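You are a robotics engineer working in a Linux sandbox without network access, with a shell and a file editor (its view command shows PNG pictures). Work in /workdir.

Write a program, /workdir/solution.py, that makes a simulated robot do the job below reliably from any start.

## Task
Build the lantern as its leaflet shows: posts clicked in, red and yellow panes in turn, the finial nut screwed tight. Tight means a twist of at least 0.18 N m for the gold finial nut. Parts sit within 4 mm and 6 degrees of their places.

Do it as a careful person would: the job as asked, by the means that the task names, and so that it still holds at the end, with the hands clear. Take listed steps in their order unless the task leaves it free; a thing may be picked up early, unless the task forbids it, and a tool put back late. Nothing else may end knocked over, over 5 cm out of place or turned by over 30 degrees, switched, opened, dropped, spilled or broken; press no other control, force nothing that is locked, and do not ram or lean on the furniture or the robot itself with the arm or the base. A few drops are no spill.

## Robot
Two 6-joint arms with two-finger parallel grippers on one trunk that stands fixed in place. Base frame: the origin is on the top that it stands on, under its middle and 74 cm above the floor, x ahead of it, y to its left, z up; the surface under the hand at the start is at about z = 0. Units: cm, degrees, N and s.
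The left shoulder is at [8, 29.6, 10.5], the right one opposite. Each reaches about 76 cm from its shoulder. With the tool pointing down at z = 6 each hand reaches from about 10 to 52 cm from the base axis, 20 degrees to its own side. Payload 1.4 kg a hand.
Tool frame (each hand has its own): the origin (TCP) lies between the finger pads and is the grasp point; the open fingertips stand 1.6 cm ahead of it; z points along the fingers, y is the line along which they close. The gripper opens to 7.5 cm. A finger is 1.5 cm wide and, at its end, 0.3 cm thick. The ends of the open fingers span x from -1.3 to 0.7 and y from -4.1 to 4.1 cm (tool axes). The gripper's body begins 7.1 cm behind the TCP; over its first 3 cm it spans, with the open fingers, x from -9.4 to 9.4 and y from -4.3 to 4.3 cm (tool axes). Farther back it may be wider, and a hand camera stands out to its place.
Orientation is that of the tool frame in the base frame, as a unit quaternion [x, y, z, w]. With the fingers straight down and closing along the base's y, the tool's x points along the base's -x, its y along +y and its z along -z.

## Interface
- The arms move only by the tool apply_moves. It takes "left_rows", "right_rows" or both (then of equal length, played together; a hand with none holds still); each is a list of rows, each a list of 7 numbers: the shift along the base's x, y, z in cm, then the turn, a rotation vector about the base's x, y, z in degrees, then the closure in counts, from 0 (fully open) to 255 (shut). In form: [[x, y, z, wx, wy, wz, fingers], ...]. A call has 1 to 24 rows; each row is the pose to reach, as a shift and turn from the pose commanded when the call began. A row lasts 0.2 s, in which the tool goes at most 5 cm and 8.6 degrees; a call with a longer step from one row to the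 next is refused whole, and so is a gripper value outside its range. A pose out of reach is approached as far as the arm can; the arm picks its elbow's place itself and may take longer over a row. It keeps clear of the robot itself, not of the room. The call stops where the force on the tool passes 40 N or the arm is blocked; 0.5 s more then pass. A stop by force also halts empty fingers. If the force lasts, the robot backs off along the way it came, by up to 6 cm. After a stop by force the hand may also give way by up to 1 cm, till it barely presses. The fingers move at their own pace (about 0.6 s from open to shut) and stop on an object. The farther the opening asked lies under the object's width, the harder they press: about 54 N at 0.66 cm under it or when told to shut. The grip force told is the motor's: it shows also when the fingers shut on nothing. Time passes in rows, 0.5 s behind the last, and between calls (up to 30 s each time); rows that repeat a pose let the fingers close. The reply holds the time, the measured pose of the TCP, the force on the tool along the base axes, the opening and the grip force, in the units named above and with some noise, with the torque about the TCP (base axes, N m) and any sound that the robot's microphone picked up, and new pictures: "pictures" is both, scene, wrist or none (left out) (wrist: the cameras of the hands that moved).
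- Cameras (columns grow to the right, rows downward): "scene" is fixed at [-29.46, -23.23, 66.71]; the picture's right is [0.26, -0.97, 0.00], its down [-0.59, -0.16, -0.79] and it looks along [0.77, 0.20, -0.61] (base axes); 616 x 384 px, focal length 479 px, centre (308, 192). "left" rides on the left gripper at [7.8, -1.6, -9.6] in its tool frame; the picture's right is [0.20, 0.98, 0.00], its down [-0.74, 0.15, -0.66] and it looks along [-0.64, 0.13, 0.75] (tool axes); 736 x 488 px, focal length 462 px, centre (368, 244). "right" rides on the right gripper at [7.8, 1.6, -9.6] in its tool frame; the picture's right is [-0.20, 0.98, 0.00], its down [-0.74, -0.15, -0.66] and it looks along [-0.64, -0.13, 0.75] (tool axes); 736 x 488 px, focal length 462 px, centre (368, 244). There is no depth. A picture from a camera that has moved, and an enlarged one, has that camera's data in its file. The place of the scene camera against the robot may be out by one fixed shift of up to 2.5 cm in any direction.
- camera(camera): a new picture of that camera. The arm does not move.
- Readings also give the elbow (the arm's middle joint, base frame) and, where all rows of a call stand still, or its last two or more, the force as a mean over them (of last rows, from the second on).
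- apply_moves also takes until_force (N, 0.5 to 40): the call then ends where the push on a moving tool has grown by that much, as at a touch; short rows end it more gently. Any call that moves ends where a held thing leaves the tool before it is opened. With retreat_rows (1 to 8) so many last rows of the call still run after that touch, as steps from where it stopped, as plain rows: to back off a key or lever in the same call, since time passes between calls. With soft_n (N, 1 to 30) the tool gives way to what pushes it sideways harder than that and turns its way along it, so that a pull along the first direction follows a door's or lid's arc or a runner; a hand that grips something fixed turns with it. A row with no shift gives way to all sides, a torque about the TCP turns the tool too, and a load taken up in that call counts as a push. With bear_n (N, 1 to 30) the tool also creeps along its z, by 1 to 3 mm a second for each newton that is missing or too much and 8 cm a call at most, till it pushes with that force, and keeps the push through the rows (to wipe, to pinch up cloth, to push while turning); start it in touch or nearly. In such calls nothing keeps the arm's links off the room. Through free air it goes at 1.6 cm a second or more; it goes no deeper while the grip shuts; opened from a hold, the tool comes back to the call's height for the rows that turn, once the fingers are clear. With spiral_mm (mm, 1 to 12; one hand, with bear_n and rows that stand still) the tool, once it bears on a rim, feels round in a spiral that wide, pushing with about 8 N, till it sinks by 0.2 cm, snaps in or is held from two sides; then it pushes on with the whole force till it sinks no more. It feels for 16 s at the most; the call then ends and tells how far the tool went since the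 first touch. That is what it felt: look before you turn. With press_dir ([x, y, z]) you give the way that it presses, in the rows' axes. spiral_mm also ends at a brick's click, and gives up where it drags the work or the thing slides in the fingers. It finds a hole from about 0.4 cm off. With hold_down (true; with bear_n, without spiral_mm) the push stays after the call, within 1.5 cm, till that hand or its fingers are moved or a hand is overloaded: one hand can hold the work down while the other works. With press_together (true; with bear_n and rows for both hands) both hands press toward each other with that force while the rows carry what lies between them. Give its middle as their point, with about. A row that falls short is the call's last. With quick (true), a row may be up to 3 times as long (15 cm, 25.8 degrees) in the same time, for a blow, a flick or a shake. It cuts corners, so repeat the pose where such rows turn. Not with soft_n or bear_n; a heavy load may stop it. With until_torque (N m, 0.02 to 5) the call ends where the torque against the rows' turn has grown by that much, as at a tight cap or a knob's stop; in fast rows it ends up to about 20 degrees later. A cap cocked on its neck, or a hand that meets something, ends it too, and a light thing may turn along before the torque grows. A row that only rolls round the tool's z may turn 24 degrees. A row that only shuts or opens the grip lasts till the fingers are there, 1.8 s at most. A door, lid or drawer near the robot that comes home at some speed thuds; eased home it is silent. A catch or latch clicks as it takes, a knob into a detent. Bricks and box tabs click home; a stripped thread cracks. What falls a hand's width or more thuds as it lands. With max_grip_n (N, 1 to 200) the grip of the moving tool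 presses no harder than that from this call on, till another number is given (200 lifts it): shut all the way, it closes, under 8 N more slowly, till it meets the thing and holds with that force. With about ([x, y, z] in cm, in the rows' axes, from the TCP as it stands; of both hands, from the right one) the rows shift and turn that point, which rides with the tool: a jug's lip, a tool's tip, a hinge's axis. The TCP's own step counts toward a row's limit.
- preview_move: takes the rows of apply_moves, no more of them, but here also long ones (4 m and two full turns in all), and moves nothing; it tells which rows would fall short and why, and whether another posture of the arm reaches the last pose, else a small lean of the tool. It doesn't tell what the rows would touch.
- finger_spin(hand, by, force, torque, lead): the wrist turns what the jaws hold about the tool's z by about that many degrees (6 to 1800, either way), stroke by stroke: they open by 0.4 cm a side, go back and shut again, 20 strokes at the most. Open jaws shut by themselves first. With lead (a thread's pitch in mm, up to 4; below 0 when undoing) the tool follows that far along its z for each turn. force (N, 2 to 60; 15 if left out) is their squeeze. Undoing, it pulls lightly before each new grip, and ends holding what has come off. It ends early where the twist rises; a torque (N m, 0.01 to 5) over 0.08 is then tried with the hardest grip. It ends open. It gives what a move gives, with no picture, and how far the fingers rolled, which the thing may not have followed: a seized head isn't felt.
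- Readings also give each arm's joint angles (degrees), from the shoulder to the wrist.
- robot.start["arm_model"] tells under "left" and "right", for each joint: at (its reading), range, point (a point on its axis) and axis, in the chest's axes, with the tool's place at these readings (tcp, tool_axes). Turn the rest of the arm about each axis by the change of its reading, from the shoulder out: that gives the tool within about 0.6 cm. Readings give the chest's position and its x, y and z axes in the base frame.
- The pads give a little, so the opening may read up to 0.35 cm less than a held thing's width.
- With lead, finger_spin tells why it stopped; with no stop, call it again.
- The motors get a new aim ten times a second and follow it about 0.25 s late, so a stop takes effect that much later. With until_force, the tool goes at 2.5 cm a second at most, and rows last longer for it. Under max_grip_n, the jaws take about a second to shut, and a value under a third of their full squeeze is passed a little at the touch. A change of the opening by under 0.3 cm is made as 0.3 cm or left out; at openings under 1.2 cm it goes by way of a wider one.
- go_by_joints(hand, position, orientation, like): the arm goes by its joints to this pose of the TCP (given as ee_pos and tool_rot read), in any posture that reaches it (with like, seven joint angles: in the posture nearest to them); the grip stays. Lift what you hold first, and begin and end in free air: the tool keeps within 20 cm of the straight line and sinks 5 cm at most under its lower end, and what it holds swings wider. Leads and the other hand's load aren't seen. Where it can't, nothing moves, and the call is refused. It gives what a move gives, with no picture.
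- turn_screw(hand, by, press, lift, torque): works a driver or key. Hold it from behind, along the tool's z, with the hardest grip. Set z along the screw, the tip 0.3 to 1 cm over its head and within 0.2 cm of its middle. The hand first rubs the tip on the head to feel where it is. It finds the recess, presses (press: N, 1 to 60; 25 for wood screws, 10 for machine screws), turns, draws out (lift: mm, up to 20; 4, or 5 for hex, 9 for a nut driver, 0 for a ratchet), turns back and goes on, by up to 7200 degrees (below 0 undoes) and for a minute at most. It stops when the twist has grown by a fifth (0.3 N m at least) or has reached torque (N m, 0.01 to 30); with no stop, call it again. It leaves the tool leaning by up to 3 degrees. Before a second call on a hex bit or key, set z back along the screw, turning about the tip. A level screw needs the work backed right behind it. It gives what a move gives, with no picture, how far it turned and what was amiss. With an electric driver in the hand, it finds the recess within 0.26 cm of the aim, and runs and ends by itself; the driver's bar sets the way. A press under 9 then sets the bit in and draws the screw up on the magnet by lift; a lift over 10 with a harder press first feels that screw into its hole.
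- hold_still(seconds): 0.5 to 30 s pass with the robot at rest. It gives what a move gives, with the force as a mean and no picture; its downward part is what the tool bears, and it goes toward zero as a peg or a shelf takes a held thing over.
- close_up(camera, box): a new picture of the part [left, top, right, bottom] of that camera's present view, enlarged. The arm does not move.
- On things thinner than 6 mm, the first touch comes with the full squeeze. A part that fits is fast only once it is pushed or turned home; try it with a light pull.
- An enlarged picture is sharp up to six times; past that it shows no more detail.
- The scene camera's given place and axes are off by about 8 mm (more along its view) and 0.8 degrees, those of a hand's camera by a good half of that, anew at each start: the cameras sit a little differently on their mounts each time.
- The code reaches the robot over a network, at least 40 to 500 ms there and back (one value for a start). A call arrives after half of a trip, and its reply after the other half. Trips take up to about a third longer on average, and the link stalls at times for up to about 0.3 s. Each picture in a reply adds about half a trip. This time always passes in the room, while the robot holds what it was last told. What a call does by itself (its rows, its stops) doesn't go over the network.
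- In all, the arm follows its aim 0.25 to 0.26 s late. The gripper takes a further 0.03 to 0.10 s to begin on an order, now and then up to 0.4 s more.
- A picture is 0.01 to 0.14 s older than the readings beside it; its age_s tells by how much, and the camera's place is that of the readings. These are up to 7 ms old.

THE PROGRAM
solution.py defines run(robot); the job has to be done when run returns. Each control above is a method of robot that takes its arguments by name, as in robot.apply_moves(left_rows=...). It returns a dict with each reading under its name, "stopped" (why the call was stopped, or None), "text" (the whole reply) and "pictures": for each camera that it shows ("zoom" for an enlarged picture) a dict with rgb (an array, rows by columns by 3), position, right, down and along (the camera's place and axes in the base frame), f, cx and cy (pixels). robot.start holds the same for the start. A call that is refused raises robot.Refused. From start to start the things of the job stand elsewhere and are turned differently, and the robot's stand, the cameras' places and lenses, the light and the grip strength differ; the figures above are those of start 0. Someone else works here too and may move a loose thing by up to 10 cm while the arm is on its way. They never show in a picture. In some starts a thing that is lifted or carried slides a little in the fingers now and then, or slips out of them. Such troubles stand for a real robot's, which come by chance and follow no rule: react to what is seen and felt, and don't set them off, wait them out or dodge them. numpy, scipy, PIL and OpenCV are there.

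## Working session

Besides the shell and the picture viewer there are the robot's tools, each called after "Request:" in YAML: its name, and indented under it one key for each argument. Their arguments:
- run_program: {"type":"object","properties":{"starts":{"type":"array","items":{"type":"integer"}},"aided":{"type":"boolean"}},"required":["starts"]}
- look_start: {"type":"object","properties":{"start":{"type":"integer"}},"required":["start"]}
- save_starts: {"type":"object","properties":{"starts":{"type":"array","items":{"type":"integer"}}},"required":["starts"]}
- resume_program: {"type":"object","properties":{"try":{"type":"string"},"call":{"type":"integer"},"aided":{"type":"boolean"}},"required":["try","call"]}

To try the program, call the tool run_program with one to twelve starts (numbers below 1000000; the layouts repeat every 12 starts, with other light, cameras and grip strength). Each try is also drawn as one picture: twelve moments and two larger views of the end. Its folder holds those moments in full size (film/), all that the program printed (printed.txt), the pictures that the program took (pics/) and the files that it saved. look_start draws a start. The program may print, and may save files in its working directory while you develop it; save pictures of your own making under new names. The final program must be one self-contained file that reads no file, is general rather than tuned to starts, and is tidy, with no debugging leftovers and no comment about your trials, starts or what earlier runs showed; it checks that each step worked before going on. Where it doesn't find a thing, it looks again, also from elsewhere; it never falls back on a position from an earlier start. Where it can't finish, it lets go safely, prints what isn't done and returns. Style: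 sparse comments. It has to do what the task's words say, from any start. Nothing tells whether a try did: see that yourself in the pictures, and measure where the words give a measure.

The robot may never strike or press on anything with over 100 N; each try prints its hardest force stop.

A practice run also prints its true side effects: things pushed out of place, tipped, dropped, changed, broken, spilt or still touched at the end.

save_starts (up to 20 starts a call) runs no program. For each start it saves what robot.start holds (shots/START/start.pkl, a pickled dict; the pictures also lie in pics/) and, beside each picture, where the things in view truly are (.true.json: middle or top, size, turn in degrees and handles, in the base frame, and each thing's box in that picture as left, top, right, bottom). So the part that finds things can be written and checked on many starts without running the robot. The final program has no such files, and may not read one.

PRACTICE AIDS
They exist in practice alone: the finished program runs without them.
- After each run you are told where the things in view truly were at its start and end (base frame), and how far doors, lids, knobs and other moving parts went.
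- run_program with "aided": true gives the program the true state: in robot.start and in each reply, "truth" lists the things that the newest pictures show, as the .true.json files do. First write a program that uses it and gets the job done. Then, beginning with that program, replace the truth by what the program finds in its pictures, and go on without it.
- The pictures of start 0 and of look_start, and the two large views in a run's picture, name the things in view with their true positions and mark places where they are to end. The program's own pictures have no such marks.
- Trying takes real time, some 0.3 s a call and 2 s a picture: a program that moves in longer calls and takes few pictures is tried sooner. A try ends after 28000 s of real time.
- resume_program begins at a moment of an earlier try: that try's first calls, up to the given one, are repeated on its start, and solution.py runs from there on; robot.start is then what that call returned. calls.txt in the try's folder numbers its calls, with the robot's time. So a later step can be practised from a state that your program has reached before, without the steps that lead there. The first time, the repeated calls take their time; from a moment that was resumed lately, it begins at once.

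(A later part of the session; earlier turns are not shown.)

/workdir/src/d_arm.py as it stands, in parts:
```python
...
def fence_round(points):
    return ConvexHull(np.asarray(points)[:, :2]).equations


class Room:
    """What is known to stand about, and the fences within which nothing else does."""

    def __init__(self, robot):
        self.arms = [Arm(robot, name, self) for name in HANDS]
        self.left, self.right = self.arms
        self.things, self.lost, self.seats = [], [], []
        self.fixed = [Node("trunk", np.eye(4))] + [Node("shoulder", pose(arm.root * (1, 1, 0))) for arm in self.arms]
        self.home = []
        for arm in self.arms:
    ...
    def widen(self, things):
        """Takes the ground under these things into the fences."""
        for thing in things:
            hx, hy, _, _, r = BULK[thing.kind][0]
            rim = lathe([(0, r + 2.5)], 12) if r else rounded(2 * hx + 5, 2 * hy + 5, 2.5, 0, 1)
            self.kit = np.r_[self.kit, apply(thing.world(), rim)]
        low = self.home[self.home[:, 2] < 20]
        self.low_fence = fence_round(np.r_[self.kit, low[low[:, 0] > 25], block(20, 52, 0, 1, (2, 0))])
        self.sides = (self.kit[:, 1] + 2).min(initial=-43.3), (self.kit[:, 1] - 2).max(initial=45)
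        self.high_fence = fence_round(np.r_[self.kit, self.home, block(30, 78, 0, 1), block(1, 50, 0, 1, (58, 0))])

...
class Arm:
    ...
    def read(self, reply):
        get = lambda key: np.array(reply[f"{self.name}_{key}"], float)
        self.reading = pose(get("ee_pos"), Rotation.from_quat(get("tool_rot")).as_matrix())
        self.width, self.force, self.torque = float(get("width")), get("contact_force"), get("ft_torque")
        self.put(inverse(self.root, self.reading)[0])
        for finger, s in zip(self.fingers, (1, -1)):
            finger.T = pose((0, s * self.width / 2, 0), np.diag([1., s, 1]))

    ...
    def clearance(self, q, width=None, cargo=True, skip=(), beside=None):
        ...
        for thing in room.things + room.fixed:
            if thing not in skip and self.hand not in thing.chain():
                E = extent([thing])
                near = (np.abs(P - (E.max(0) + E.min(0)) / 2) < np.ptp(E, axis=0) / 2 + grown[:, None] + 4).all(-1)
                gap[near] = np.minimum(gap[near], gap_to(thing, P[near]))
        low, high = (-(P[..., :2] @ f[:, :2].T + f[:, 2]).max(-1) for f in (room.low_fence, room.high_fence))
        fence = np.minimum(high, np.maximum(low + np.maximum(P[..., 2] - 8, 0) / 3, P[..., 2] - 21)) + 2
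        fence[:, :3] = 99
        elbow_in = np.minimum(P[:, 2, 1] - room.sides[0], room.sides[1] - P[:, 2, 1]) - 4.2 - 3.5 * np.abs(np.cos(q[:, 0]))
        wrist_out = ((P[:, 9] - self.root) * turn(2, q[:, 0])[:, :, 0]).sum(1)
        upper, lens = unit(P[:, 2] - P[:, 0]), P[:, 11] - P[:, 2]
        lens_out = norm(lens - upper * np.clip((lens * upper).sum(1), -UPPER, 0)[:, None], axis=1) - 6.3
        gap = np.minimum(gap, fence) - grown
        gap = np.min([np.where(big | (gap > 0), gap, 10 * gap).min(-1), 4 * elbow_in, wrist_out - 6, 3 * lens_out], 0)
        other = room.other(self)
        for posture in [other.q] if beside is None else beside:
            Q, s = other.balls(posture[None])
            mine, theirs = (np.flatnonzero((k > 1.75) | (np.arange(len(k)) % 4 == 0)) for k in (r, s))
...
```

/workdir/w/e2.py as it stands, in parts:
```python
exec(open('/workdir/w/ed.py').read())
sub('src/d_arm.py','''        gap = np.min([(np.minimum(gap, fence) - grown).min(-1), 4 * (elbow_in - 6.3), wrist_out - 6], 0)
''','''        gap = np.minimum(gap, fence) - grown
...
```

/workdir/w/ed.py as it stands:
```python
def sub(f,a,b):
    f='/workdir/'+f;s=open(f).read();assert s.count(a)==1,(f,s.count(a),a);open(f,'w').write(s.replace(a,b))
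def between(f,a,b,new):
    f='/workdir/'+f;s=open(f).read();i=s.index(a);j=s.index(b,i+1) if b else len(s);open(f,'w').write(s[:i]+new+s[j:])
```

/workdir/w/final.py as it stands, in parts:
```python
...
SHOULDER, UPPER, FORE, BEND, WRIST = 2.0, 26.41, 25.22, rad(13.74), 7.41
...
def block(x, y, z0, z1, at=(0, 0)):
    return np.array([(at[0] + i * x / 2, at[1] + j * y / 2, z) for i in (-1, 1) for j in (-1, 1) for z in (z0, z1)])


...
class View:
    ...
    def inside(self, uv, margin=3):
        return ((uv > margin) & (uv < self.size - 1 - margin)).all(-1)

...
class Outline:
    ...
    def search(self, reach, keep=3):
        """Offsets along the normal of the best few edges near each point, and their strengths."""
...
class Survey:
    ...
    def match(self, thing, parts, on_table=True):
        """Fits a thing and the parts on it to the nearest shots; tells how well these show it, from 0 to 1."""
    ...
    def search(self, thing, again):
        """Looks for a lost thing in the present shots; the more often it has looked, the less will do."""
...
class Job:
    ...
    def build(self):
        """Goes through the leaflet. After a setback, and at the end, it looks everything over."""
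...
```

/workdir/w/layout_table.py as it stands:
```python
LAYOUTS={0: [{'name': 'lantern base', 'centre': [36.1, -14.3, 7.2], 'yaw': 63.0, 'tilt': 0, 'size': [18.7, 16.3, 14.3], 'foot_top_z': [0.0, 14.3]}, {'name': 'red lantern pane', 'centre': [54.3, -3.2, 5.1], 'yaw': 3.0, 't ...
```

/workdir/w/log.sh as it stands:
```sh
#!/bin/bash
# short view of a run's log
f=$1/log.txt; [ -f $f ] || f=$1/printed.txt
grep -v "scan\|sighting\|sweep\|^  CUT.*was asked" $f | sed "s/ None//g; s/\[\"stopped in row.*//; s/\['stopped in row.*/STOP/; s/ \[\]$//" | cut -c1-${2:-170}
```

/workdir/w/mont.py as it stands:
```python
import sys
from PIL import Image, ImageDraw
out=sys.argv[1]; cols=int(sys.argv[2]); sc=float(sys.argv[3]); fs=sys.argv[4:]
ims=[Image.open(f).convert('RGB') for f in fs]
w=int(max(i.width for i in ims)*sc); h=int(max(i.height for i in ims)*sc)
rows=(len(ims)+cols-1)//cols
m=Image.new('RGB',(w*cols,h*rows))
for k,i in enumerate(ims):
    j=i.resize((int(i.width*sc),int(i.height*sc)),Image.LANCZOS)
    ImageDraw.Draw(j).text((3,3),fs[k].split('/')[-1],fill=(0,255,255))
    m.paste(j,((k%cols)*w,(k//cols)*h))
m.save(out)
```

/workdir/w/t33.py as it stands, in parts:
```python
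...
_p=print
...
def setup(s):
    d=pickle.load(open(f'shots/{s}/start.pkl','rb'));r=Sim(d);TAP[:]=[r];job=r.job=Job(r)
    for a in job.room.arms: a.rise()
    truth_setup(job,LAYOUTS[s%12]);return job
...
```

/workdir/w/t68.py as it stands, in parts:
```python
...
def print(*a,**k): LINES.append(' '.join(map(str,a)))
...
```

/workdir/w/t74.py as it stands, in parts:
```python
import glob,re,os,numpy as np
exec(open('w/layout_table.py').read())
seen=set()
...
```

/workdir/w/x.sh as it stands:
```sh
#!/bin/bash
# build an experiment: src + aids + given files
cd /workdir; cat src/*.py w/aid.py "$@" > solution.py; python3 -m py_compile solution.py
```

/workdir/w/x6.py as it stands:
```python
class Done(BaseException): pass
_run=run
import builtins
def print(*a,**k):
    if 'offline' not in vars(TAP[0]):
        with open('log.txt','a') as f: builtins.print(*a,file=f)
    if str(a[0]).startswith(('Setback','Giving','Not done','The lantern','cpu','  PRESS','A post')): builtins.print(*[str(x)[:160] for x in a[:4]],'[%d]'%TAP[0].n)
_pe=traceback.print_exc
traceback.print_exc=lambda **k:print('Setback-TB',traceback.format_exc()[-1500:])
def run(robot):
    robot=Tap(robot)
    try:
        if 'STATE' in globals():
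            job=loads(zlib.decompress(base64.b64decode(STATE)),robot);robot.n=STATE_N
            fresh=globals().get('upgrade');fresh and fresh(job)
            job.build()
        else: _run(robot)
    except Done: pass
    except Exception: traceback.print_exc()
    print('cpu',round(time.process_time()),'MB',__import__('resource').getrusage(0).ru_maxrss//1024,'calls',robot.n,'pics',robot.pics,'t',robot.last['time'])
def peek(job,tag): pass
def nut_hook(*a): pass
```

```bash
cd /workdir; python3 - <<'E'
exec(open('w/ed.py').read())
sub('src/d_arm.py',"""        elbow_in = np.minimum(P[:, 2, 1] - room.sides[0], room.sides[1] - P[:, 2, 1]) - 4.2 - 3.5 * np.abs(np.cos(q[:, 0]))
""","""        elbow_y = P[:, 2, 1] - np.outer((0, FORE * np.sin(BEND)), np.cos(q[:, 1] + q[:, 2]) * np.sin(q[:, 0]))
        elbow_in = np.minimum(elbow_y - room.sides[0], room.sides[1] - elbow_y).min(0) - 4.2 - 3.5 * np.abs(np.cos(q[:, 0]))
""")
sub('src/d_arm.py',"""        low = self.home[self.home[:, 2] < 20]
        self.low_fence = fence_round(np.r_[self.kit, low[low[:, 0] > 25], block(20, 52, 0, 1, (2, 0))])
""","""        self.low_fence = fence_round(np.r_[self.kit, block(20, 52, 0, 1, (2, 0))])
""")
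E
grep -n "low_fence\|\.home" src/*.py | cut -c1-170; cat > w/t73.py <<'E'
# dry runs: summary of plan scores
exec(open('w/t33.py').read().split("if __name__")[0])
import io,contextlib,re
for s in map(int,sys.argv[1:]):
    b=io.StringIO();t0=time.time()
    with contextlib.redirect_stdout(b):
        try: job=setup(s);job.build()
        except Exception as e: _p('EXC',e)
    L=b.getvalue().split('\n');pl=[l for l in L if re.match('[A-Z]+ ',l) and 'lean' in l]
    sc=[float(re.search(r'\] (-?[\d.]+) ',l).group(1)) for l in pl];w=[float(l.split()[2]) for l in L if l.startswith('  watch')]
    _p(s,'moves',len(pl),'low',sorted(sc)[:4],'watch',sorted(w)[:3],[l for l in L if l.startswith(('Setback','EXC'))][:3],'cpu',round(time.time()-t0),flush=True)
E
(python3 w/t73.py 0 1 2 3 4 5 12 13 14 15 16 17 > w/dry_a.txt 2>&1 &  python3 w/t73.py 6 7 8 9 10 11 18 19 20 21 22 23 > w/dry_b.txt 2>&1; wait); sort -n w/dry_a.txt w/dry_b.txt
```

```text
src/d_arm.py:60:        self.home = []
src/d_arm.py:63:            self.home.append(np.concatenate([P[0] + r[:, None] * d for d in lathe([(0, 1)], 8)]))
src/d_arm.py:64:        self.home = np.concatenate(self.home)
src/d_arm.py:74:        self.low_fence = fence_round(np.r_[self.kit, block(20, 52, 0, 1, (2, 0))])
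src/d_arm.py:76:        self.high_fence = fence_round(np.r_[self.kit, self.home, block(30, 78, 0, 1), block(1, 50, 0, 1, (58, 0))])
src/d_arm.py:184:        low, high = (-(P[..., :2] @ f[:, :2].T + f[:, 2]).max(-1) for f in (room.low_fence, room.high_fence))
src/e_plan.py:192:        gap = np.minimum(gap, -(P[..., :2] @ room.low_fence[:, :2].T + room.low_fence[:, 2]).max(-1) - 2)
Still running in the background as job /tmp/bash_jobs.1000/069689e47c3d (pid 20083).
```

```bash
cd /workdir; sort -n w/dry_a.txt w/dry_b.txt; mkdir -p w/old && rm -rf w/old/src && cp -r w/src_bak15 w/old/src; sed "s#exec(open('w/t33.py').read().split(\"if __name__\")\[0\])#exec(open('w/t33.py').read().split('if __name__')[0].replace(\"open('w/lib.py').read()\",\"open('w/lib.py').read().replace('/workdir/src/','/workdir/w/old/src/')\"))#" w/t73.py > w/t73old.py; head -2 w/t73old.py; (python3 w/t73old.py 0 1 2 3 4 5 > w/dry_c.txt 2>&1 &  python3 w/t73old.py 6 7 8 9 10 11 > w/dry_d.txt 2>&1; wait); echo OLD; sort -n w/dry_c.txt w/dry_d.txt
```

```text
0 moves 18 low [4.9, 5.1, 7.0, 8.6] watch [4.0, 5.1, 11.3] [] cpu 39
1 moves 18 low [2.5, 5.2, 5.9, 6.9] watch [11.3, 11.5, 12.3] [] cpu 51
2 moves 17 low [2.7, 4.1, 7.1, 9.3] watch [11.0, 11.2, 11.9] [] cpu 89
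3 moves 19 low [3.0, 6.0, 6.3, 7.1] watch [9.1, 11.9, 12.8] [] cpu 78
4 moves 17 low [2.9, 4.2, 6.6, 7.2] watch [11.9, 12.5, 12.7] [] cpu 38
5 moves 19 low [5.3, 5.4, 7.2, 7.9] watch [12.0, 12.3, 12.6] [] cpu 46
6 moves 6 low [8.8, 11.0, 12.3, 12.5] watch [12.7, 13.2, 13.5] ['Setback: no post is to be seen', 'Setback: no post is to be seen', 'Setback: no post is to be seen'] cpu 11
7 moves 18 low [4.8, 6.7, 7.7, 7.7] watch [12.0, 12.1, 12.4] [] cpu 43
8 moves 19 low [-11.9, -6.7, -5.6, 5.6] watch [4.0, 9.3, 12.5] [] cpu 102
9 moves 16 low [6.3, 6.7, 8.8, 8.8] watch [10.1, 10.5, 11.9] [] cpu 42
10 moves 19 low [1.6, 5.7, 6.2, 7.9] watch [11.8, 12.3, 12.6] [] cpu 82
11 moves 20 low [3.3, 3.4, 4.5, 5.5] watch [5.4, 10.0, 11.2] [] cpu 51
12 moves 18 low [4.9, 5.1, 7.0, 8.6] watch [4.0, 10.7, 11.4] [] cpu 36
13 moves 18 low [2.5, 5.2, 6.0, 6.9] watch [12.2, 12.4, 12.5] [] cpu 44
14 moves 17 low [2.7, 4.2, 7.1, 9.3] watch [11.2, 11.6, 11.9] [] cpu 71
15 moves 19 low [3.1, 6.1, 6.3, 7.1] watch [9.2, 12.0, 12.3] [] cpu 68
16 moves 17 low [3.0, 4.2, 6.6, 7.2] watch [11.9, 12.3, 12.7] [] cpu 40
17 moves 19 low [5.3, 5.4, 7.2, 7.8] watch [11.8, 12.6, 12.7] [] cpu 42
18 moves 6 low [8.8, 10.9, 12.3, 12.5] watch [12.7, 13.4, 13.4] ['Setback: no post is to be seen', 'Setback: no post is to be seen', 'Setback: no post is to be seen'] cpu 10
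19 moves 18 low [4.7, 6.7, 7.7, 7.7] watch [11.4, 12.2, 12.2] [] cpu 36
20 moves 19 low [-12.0, -6.6, -5.6, 5.6] watch [2.7, 9.6, 10.3] [] cpu 86
21 moves 16 low [6.3, 6.7, 8.8, 8.8] watch [10.2, 10.3, 12.7] [] cpu 36
22 moves 19 low [1.7, 5.7, 6.3, 7.9] watch [11.8, 12.7, 12.7] [] cpu 75
23 moves 20 low [3.3, 3.3, 4.5, 5.5] watch [6.5, 10.0, 11.2] [] cpu 48
# dry runs: summary of plan scores
exec(open('w/t33.py').read().split('if __name__')[0].replace("open('w/lib.py').read()","open('w/lib.py').read().replace('/workdir/src/','/workdir/w/old/src/')"))
OLD
0 moves 17 low [1.9, 5.2, 7.0, 8.6] watch [9.7, 12.5, 12.6] [] cpu 32
1 moves 18 low [2.5, 5.3, 5.9, 7.0] watch [11.3, 12.0, 12.5] [] cpu 46
2 moves 17 low [2.7, 4.1, 7.1, 9.3] watch [11.0, 12.0, 12.0] [] cpu 77
3 moves 19 low [3.0, 5.1, 6.0, 7.1] watch [12.2, 12.4, 12.6] [] cpu 43
4 moves 16 low [2.9, 3.1, 4.2, 7.2] watch [12.1, 12.1, 12.5] [] cpu 29
5 moves 19 low [5.3, 5.4, 7.2, 7.9] watch [12.0, 12.3, 12.6] [] cpu 43
6 moves 6 low [8.8, 11.0, 12.3, 12.5] watch [12.7, 13.2, 13.4] ['Setback: no post is to be seen', 'Setback: no post is to be seen', 'Setback: no post is to be seen'] cpu 11
7 moves 18 low [5.0, 6.7, 7.7, 7.7] watch [12.0, 12.1, 12.6] [] cpu 38
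8 moves 19 low [-6.7, -5.6, 2.6, 5.6] watch [4.0, 9.7, 10.8] [] cpu 61
9 moves 16 low [6.3, 6.7, 8.8, 8.8] watch [10.1, 10.5, 12.1] [] cpu 37
10 moves 19 low [1.6, 5.2, 5.7, 7.9] watch [10.7, 11.8, 12.6] [] cpu 73
11 moves 19 low [3.3, 3.4, 4.6, 5.3] watch [6.6, 10.2, 12.6] [] cpu 42
```

```bash
cd /workdir; python3 - <<'E'
exec(open('w/ed.py').read())
sub('src/d_arm.py',"""        self.low_fence = fence_round(np.r_[self.kit, block(20, 52, 0, 1, (2, 0))])
""","""        ground, low = np.r_[self.kit, block(20, 52, 0, 1, (2, 0))], self.home[self.home[:, 2] < 20]
        self.ground_fence, self.low_fence = fence_round(ground), fence_round(np.r_[ground, low[low[:, 0] > 25]])
""")
sub('src/d_arm.py',"""        low, high = (-(P[..., :2] @ f[:, :2].T + f[:, 2]).max(-1) for f in (room.low_fence, room.high_fence))
        fence = np.minimum(high, np.maximum(low + np.maximum(P[..., 2] - 8, 0) / 3, P[..., 2] - 21)) + 2
""","""        ground, low, high = (inside(fence, P) for fence in (room.ground_fence, room.low_fence, room.high_fence))
        z = P[..., 2]
        fence = np.min([np.maximum(ground, z - 6.5), np.maximum(low + np.maximum(z - 8, 0) / 3, z - 21), high], 0) + 2
""")
sub('src/d_arm.py',"""class Room:
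""","""def inside(fence, P):
    return -(P[..., :2] @ fence[:, :2].T + fence[:, 2]).max(-1)


class Room:
""")
sub('src/e_plan.py',"-(P[..., :2] @ room.low_fence[:, :2].T + room.low_fence[:, 2]).max(-1) - 2)","inside(room.ground_fence, P) - 2)")
exec(open('w/layout_table.py').read())
P=[t for t in LAYOUTS[6] if t['name']=='lantern post'];print([t['centre'] for t in P])
E
grep -n "low_fence" w/*.py | grep -v "final\|state" | cut -c1-100
```

```text
[[17.0, 21.3, 5.3], [15.9, 14.4, 5.3], [23.9, 20.3, 5.3], [22.9, 13.3, 5.3], [29.8, 12.3, 5.3]]
w/t24.py:8:    for f,c in((room.high_fence,(255,235,235)),(room.low_fence,(225,255,225))):
w/t26.py:3:room.low_fence=room.high_fence=fence_round(block(200,200,0,1));room.fixed=room.fixed[1:]
w/why.py:5:    low,high=(-(P[...,:2]@f[:,:2].T+f[:,2]).max(-1) for f in (room.low_fence,room.high_fe
w/x16.py:9:        room.floor=0;room.low_fence=room.high_fence=fence_round(block(300,300,0,1))
```

```bash
cd /workdir; cat >> w/layout_table.py <<'E'

LAYOUTS[6].append(dict([t for t in LAYOUTS[6] if t['name']=='lantern post'][0],centre=[30.9,19.2,5.3]))
E
(python3 w/t73.py 0 1 2 3 4 5 > w/dry_a.txt 2>&1 &  python3 w/t73.py 6 7 8 9 10 11 > w/dry_b.txt 2>&1; wait); sort -n w/dry_a.txt w/dry_b.txt
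```

```text
0 moves 17 low [1.9, 5.2, 7.0, 8.6] watch [9.7, 10.8, 12.6] [] cpu 33
1 moves 18 low [2.5, 5.2, 5.9, 6.9] watch [11.3, 11.5, 12.3] [] cpu 44
2 moves 17 low [2.7, 4.1, 7.1, 9.3] watch [4.4, 4.6, 11.1] [] cpu 79
3 moves 19 low [3.8, 6.0, 6.3, 7.1] watch [9.1, 11.9, 12.8] [] cpu 67
4 moves 17 low [2.9, 4.2, 6.6, 7.2] watch [11.9, 12.4, 12.8] [] cpu 42
5 moves 19 low [5.3, 5.4, 7.2, 7.9] watch [12.0, 12.3, 12.6] [] cpu 39
6 moves 16 low [6.2, 8.6, 8.7, 8.7] watch [12.0, 12.6, 12.7] [] cpu 32
7 moves 18 low [5.0, 6.7, 7.7, 7.7] watch [12.0, 12.1, 12.6] [] cpu 37
8 moves 19 low [-6.7, -5.6, 2.3, 5.6] watch [4.0, 9.3, 12.4] [] cpu 57
9 moves 16 low [6.3, 6.7, 8.8, 8.8] watch [10.1, 10.5, 12.1] [] cpu 35
10 moves 19 low [1.6, 5.7, 6.2, 7.9] watch [11.8, 12.3, 12.6] [] cpu 75
11 moves 19 low [3.3, 3.4, 4.5, 5.9] watch [6.6, 10.0, 12.5] [] cpu 46
```

```bash
cd /workdir; python3 w/mont.py w/m.png 2 0.8 runs/043_start310/f0342_0_fix_base.jpg runs/043_start310/f0342_1_fix_base.jpg runs/043_start318/f0324_0_fix_base.jpg runs/043_start318/f0324_1_fix_base.jpg
```

```text
(no output)
```

View /workdir/w/m.png

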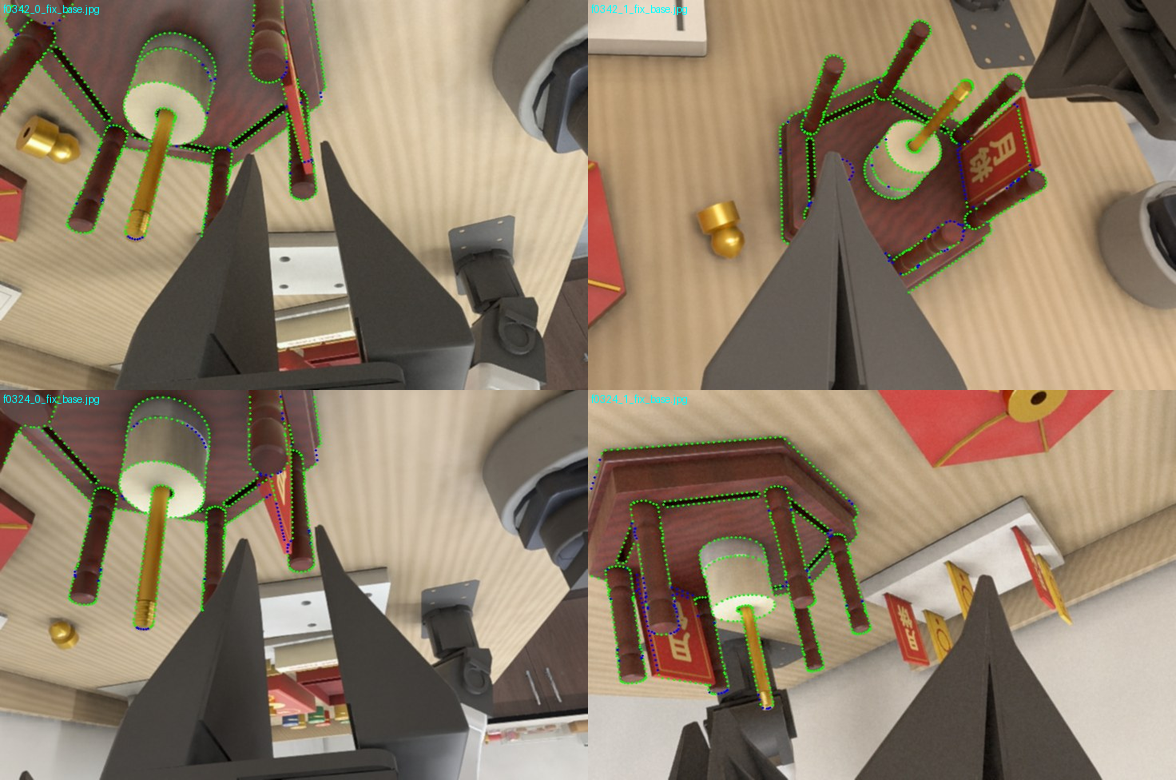

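```bash
cd /workdir; python3 - <<'E'
exec(open('w/ed.py').read())
sub('src/d_arm.py',"np.outer((0, FORE * np.sin(BEND)), ","np.outer((0, 4), ")
E
(python3 w/t33.py 2 14 > w/dry_a.txt 2>&1 &  python3 w/t33.py 8 20 > w/dry_b.txt 2>&1; wait); cat w/dry_a.txt w/dry_b.txt | grep "==\|lean\|watch" | awk '/==/{print} /lean/{p=$0} /watch/{if ($3<10) print p, $0} /lean/{ if ($0 ~ /\] -/) print}'
```

```text
== layout 2
== layout 14
== layout 8
RED DETOUR [ 22.4 -10.5   1.1] -6.7 right lean 20.0 20.0
RED  [ 13.  -15.9   1.1] -5.6 left lean 25.0 25.0
RED  [ 13.  -15.9   1.1] -5.6 left lean 25.0 25.0   watch 47 4.0 [[ 12. -35.  35.]] [ -5. -28.  83.  82. -23. -17.]
ROOF  [ 16.1 -10.5   9.9] 11.9 left lean 25.0 25.0   watch 218 9.8 [[ 41. -18.  31.]] [ -2.   3.  97.  82.  34. 111.]
== layout 20
RED DETOUR [ 22.4 -10.5   1.1] -6.6 right lean 20.0 20.0
RED  [ 13.  -15.9   1.1] -5.6 left lean 25.0 25.0
RED  [ 13.  -15.9   1.1] -5.6 left lean 25.0 25.0   watch 53 3.7 [[ 18. -31.  32.]] [ 15. -26.  89.  72.   0. -27.]
```

```bash
cd /workdir; for r in 043_start308 035_start212 033_start140; do echo == $r; w/log.sh runs/$r 150 | awk '/^RED/{n++} n>=1&&n<=2' | grep "^RED\|watch\|lower\|confirm\|Setback" | cut -c1-120; done; echo; for d in runs/0{35,37,43}_*; do echo -n "$(basename $d): "; w/log.sh $d 200 | awk '/lean/{k=$1} /miss \[/{m[k]++} /lower [01]\.[0-9] at/{l[k]++} END{for(x in l) printf "%s %d/%d  ",x,l[x],m[x]; print ""}'; done
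```

```text
== 043_start308
RED  [ 20.  -16.2   1.1] 10.2 right lean 15.0 15.0
  watch 563 13.8 [[19. 10. 27.]] [-39.  14.  86.  81. -32. -18.]
  [340] lower 0.7 at [-0.02 -0.01  0.69] right lag [-1.4 -0.1  0.8] F [0.5 1.8 1.2] tq [-0.04  0.05 -0.02] w 0.34
  [341] lower -0.1 at [-0.02  0.    0.06] right lag [-1.6 -0.   1.9] F [1.5 1.8 3.2] tq [-0.07  0.1  -0.05] w 0.34
  confirm red [ 0.94 69.82] 0.07 0.4
RED  [ 10.7 -10.6   1.1] 8.7 right lean 10.0 10.0
  watch 508 12.6 [[37.  8. 29.]] [-46.   6.  77.  82. -25. 111.]
  [371] lower 0.7 at [ 0.06 -0.05  0.76] right lag [-0.2 -0.6  1. ] F [-0.8  0.3  0.3] tq [-0.07 -0.04 -0.03] w 0.34
  [372] lower -0.1 at [ 0.03 -0.01  0.03] right lag [ 0.1 -0.7  1.8] F [0.  0.6 7.3] tq [-0.09  0.03  0.  ] w 0.34
  confirm red [ 0.98 76.26] 0.07 0.4
== 035_start212
RED  [ 19.9 -16.    1.1] 10.2 right lean 15.0 15.0
  watch 553 13.9 [[ 9. 10. 30.]] [-45.  -9. 114.  65. -41. -50.]
  [319] lower 0.7 at [0.04 0.05 0.72] right lag [-1.3  0.5  2. ] F [-0.5  0.   1.7] tq [-0.04  0.03 -0.01] w 0.34
  [320] lower -0.1 at [-0.01  0.01  0.05] right lag [-1.4  0.6  3. ] F [1.5 1.7 5.6] tq [-0.06  0.08 -0.06] w 0.34
  confirm red [ 0.89 81.  ] 0.07 0.3
RED  [ 10.6 -10.5   1.1] 8.3 right lean 10.0 10.0
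  watch 521 12.2 [[33. 15. 23.]] [-41.   6.  85.  72. -26.  67.]
  [351] lower 0.7 at [-0.03 -0.03  0.78] right lag [ 0.7 -0.9  0.8] F [0.5 1.7 1.6] tq [-0.05  0.   -0.03] w 0.34
  [352] lower -0.1 at [-0.07 -0.03  0.06] right lag [ 0.  -1.2  1.9] F [1.  2.3 2.5] tq [-0.06 -0.02  0.  ] w 0.34
  confirm red [ 0.95 64.05] 0.15 1.3
== 033_start140
RED  [ 19.7 -16.3   1.1] 10.0 right lean 10.0 10.0
  watch 559 14.0 [[ 8.  8. 29.]] [-48.  -7. 111.  69. -35. -50.]
  [361] lower 0.7 at [ 0.03 -0.07  0.66] right lag [-1.2  0.2  0.6] F [1.1 1.2 1.6] tq [-0.02  0.06 -0.04] w 0.34
  [362] lower -0.1 at [-0.02 -0.08  0.07] right lag [-1.4 -0.7  1.8] F [2.1 2.6 7.1] tq [-0.07  0.14  0.  ] w 0.34
  confirm red [ 0.92 83.79] 0.07 0.3
RED  [ 10.4 -10.8   1.1] 8.8 right lean 10.0 10.0
  watch 521 12.2 [[33. 13. 23.]] [-46.   4.  87.  82. -26.  88.]
  [397] lower 0.7 at [ 0.01 -0.    0.61] right lag [ 0.2 -0.8  0.6] F [-0.3  0.1  2.4] tq [-0.08  0.   -0.04] w 0.34
  [398] lower -0.1 at [-0.11 -0.01  0.08] right lag [-1.  -0.9  1.9] F [1.3 1.5 9.2] tq [-0.15  0.08  0.03] w 0.34
  confirm red [ 0.97 67.95] 0.17 2.4

035_start204: RED 4/4  YELLOW 3/3  POST 6/6  
035_start205: 
035_start206: POST 1/1  
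035_start207: 
035_start208: RED 5/5  YELLOW 3/3  POST 6/6  
035_start209: RED 3/3  YELLOW 6/8  POST 6/6  
035_start210: RED 3/3  YELLOW 5/6  POST 9/12  
035_start211: RED 6/6  YELLOW 5/7  POST 6/6  
035_start212: RED 3/3  YELLOW 4/4  POST 6/6  
035_start213: 
035_start214: RED 5/5  YELLOW 8/9  POST 7/7  
035_start215: 
037_start216: RED 4/4  RING 1/4  YELLOW 3/6  POST 6/6  
037_start217: RED 4/4  RING 1/4  YELLOW 4/4  POST 6/6  
037_start218: RED 3/3  RING 1/1  YELLOW 5/6  POST 11/11  
037_start219: RED 4/4  RING 1/1  YELLOW 7/10  POST 6/6  
037_start221: RED 3/3  RING 1/1  YELLOW 5/5  POST 6/6  
037_start222: RED 3/3  RING 1/1  YELLOW 3/3  POST 6/6  
037_start225: RED 3/3  RING 1/1  YELLOW 3/3  POST 6/6  
037_start227: RED 8/10  RING 1/1  YELLOW 3/3  POST 7/7  
043_start304: RED 3/3  RING 1/1  YELLOW 4/4  POST 8/8  
043_start306: RED 3/3  RING 1/1  YELLOW 5/5  POST 6/6  
043_start308: RED 3/3  RING 1/1  YELLOW 9/9  POST 6/6  
043_start309: RED 3/3  RING 1/1  YELLOW 3/3  POST 6/6  
043_start310: RED 8/9  RING 1/1  YELLOW 5/5  POST 6/6  
043_start311: RED 4/5  RING 1/1  YELLOW 3/3  POST 6/6  
043_start312: RED 5/5  RING 1/5  YELLOW 3/4  POST 6/6  
043_start318: RED 3/3  RING 1/1  YELLOW 5/5  POST 6/6  
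```

```bash
cd /workdir; grep -l "confirm roof.* 8.5" runs/0{33,35,37}_*/log.txt; d=$(dirname $(grep -l "confirm roof.* 8.5" runs/0{33,35,37}_*/log.txt | head -1)); w/log.sh $d 170 | awk '/^ROOF/{n++} /^NUT/{exit} n>=1' | tail -32; python3 - <<'E'
L=[l.split() for l in open('runs/042_start304/calls.txt')]
print(''.join({'apply_moves':'.','camera':'C','close_up':'z','hold_still':'H'}[l[3]] for l in L[-360:]))
import glob;print(len(glob.glob('runs/042_start304/pics/*.png')))
E
```

```text
runs/035_start204/log.txt
  [555] fix roof: 0.92:178 all 0.92:178 palm(5.8,0.7) roof(0.2,0.1)
  [558] fix roof: 0.84:183 all 0.84:183 palm(1.1,0.1) roof(0.6,0.1)
  [560] closed right lag [-1.8  1.8  2.9] F [-1.9 -4.4  0.9] tq [ 0.09  0.01 -0.01] w 3.58
  watch 604 12.7 [[30. 27. 41.]] [-35. -13.  72.  72.   4.  68.]
  [565] fix base: 0.00:0/0.79:164 all 0.79:164 | 0.62:129/0.83:170 all 0.82:545 palm(0.9,0.3) palm(4.8,0.8) roof(0.7,0.3) base(0.2,0.0)
  [568] fix base: 0.00:0/0.75:166 all 0.75:166 | 0.70:128/0.84:166 all 0.83:508 palm(0.7,0.1) palm(0.8,0.1) roof(0.1,0.0) base(0.4,0.0)
  miss [0.14 0.56]
  [572] lower 2.8 at [0.26 0.14 2.98] right lag [0.5 1.6 1.3] F [0.8 0.6 0.8] tq [-0.04 -0.02  0.  ] w 3.46
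  [573] lower -0.1 at [0.18 0.2  0.73] right lag [2.1 3.5 9.1] F [-7.3 -2.  15.3] tq [ 0.32 -0.27  0.15] w 3.46
  [574] seek at [0.08 0.24 0.12] right lag [1.2 3.8 3.2] F [-7.7  3.4 12.3] tq [-0.59 -0.26 -0.35] w 3.46 ['the right tool went since the first touch: [-0.11, 0.1, -0.58]
  [578] fix base: 0.00:0 all 0.84:180 | 0.74:112 all 0.86:421 palm(1.8,0.3) palm(4.3,0.4) base(0.5,0.2)
  confirm roof [  0.88 390.75] 0.42 8.5
Setback: the roof does not sit right
Setback: no clear way for the right arm
  review base 0.8 [0.2 0.3] [0.4 0.9]
  review pane rack 0.89 [0.3 0.1]
  review post rack 0.95 [0.3 0.2]
  review nut 0.69 [0.3 2.6]
CHECKPOINT 623 t=1292
ROOF  [ 36.5 -14.4   9.9] 11.6 right lean 20.0 20.0
  [626] fix base: 0.00:0 all 0.84:185 palm(3.1,0.2) base(0.2,0.0)
  [629] fix base: 0.00:0 all 0.84:213 palm(0.3,0.0) base(0.1,0.0)
  [633] closed right lag [0.8 1.3 1.7] F [2.8 1.1 4.4] tq [-0.16 -0.04 -0.01] w 3.7
  watch 572 12.6 [[17. 10. 32.]] [-41.  -3.  85.  66. -28. -26.]
  [639] fix base: 0.00:0/0.91:218 all 0.91:218 | 0.70:98/0.94:158 all 0.87:444 palm(3.4,0.4) palm(3.4,0.5) roof(0.3,0.2) base(0.2,0.1)
  [644] fix base: 0.00:0/0.86:199 all 0.86:199 | 0.65:91/0.91:157 all 0.83:406 palm(0.1,0.2) palm(0.5,0.1) roof(0.0,0.0) base(0.3,0.1)
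  miss [0.22 0.14]
  [648] lower 2.8 at [0.03 0.04 2.86] right lag [-1.2 -0.3 -1. ] F [3.5 1.9 1.4] tq [-0.05  0.02  0.  ] w 3.7
  [649] lower -0.1 at [0.02 0.03 0.09] right lag [-1.3 -0.1  0.3] F [3.7 2.6 2.8] tq [-0.14 -0.02 -0.02] w 3.7
  [653] fix base: 0.00:0 all 0.85:188 | 0.69:79 all 0.84:314 palm(1.4,0.2) palm(0.4,0.3) base(0.4,0.1)
  confirm roof [  0.87 356.8 ] 0.18 0.9
CHECKPOINT 653 t=1337
..........Cz.....C..C........Cz....CC........CC........CC...C.C..C......CC....CC.....Cz.....C.C..C..C..C.C..C.C...C..C.......CC...CC........CC.....C..C..C.C..C.C.C.C...C..C.......CC...CC......CC....z..z...........z..z............CC...CC...................................................................................................CC...C.C..C..C..C..C.C.C.
200
```

```bash
cd /workdir; w/x.sh w/x6.py; cat > w/sum.sh <<'E'
#!/bin/bash
# notable lines of a batch
for d in /workdir/runs/$1_*; do echo "== $(basename $d) $(grep -c '^  miss' $d/log.txt) hovers; $(grep twist $d/log.txt)"; grep "CUT\|PRESS\|SHOVE" $d/log.txt | grep -v "was asked\|amount asked" | sed 's/"[a-z]* joints allow[^"]*", //; s/ cam .* F / F /' | cut -c1-${2:-260} | head -5; done
E
chmod +x w/sum.sh
```

```text
(no output)
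```

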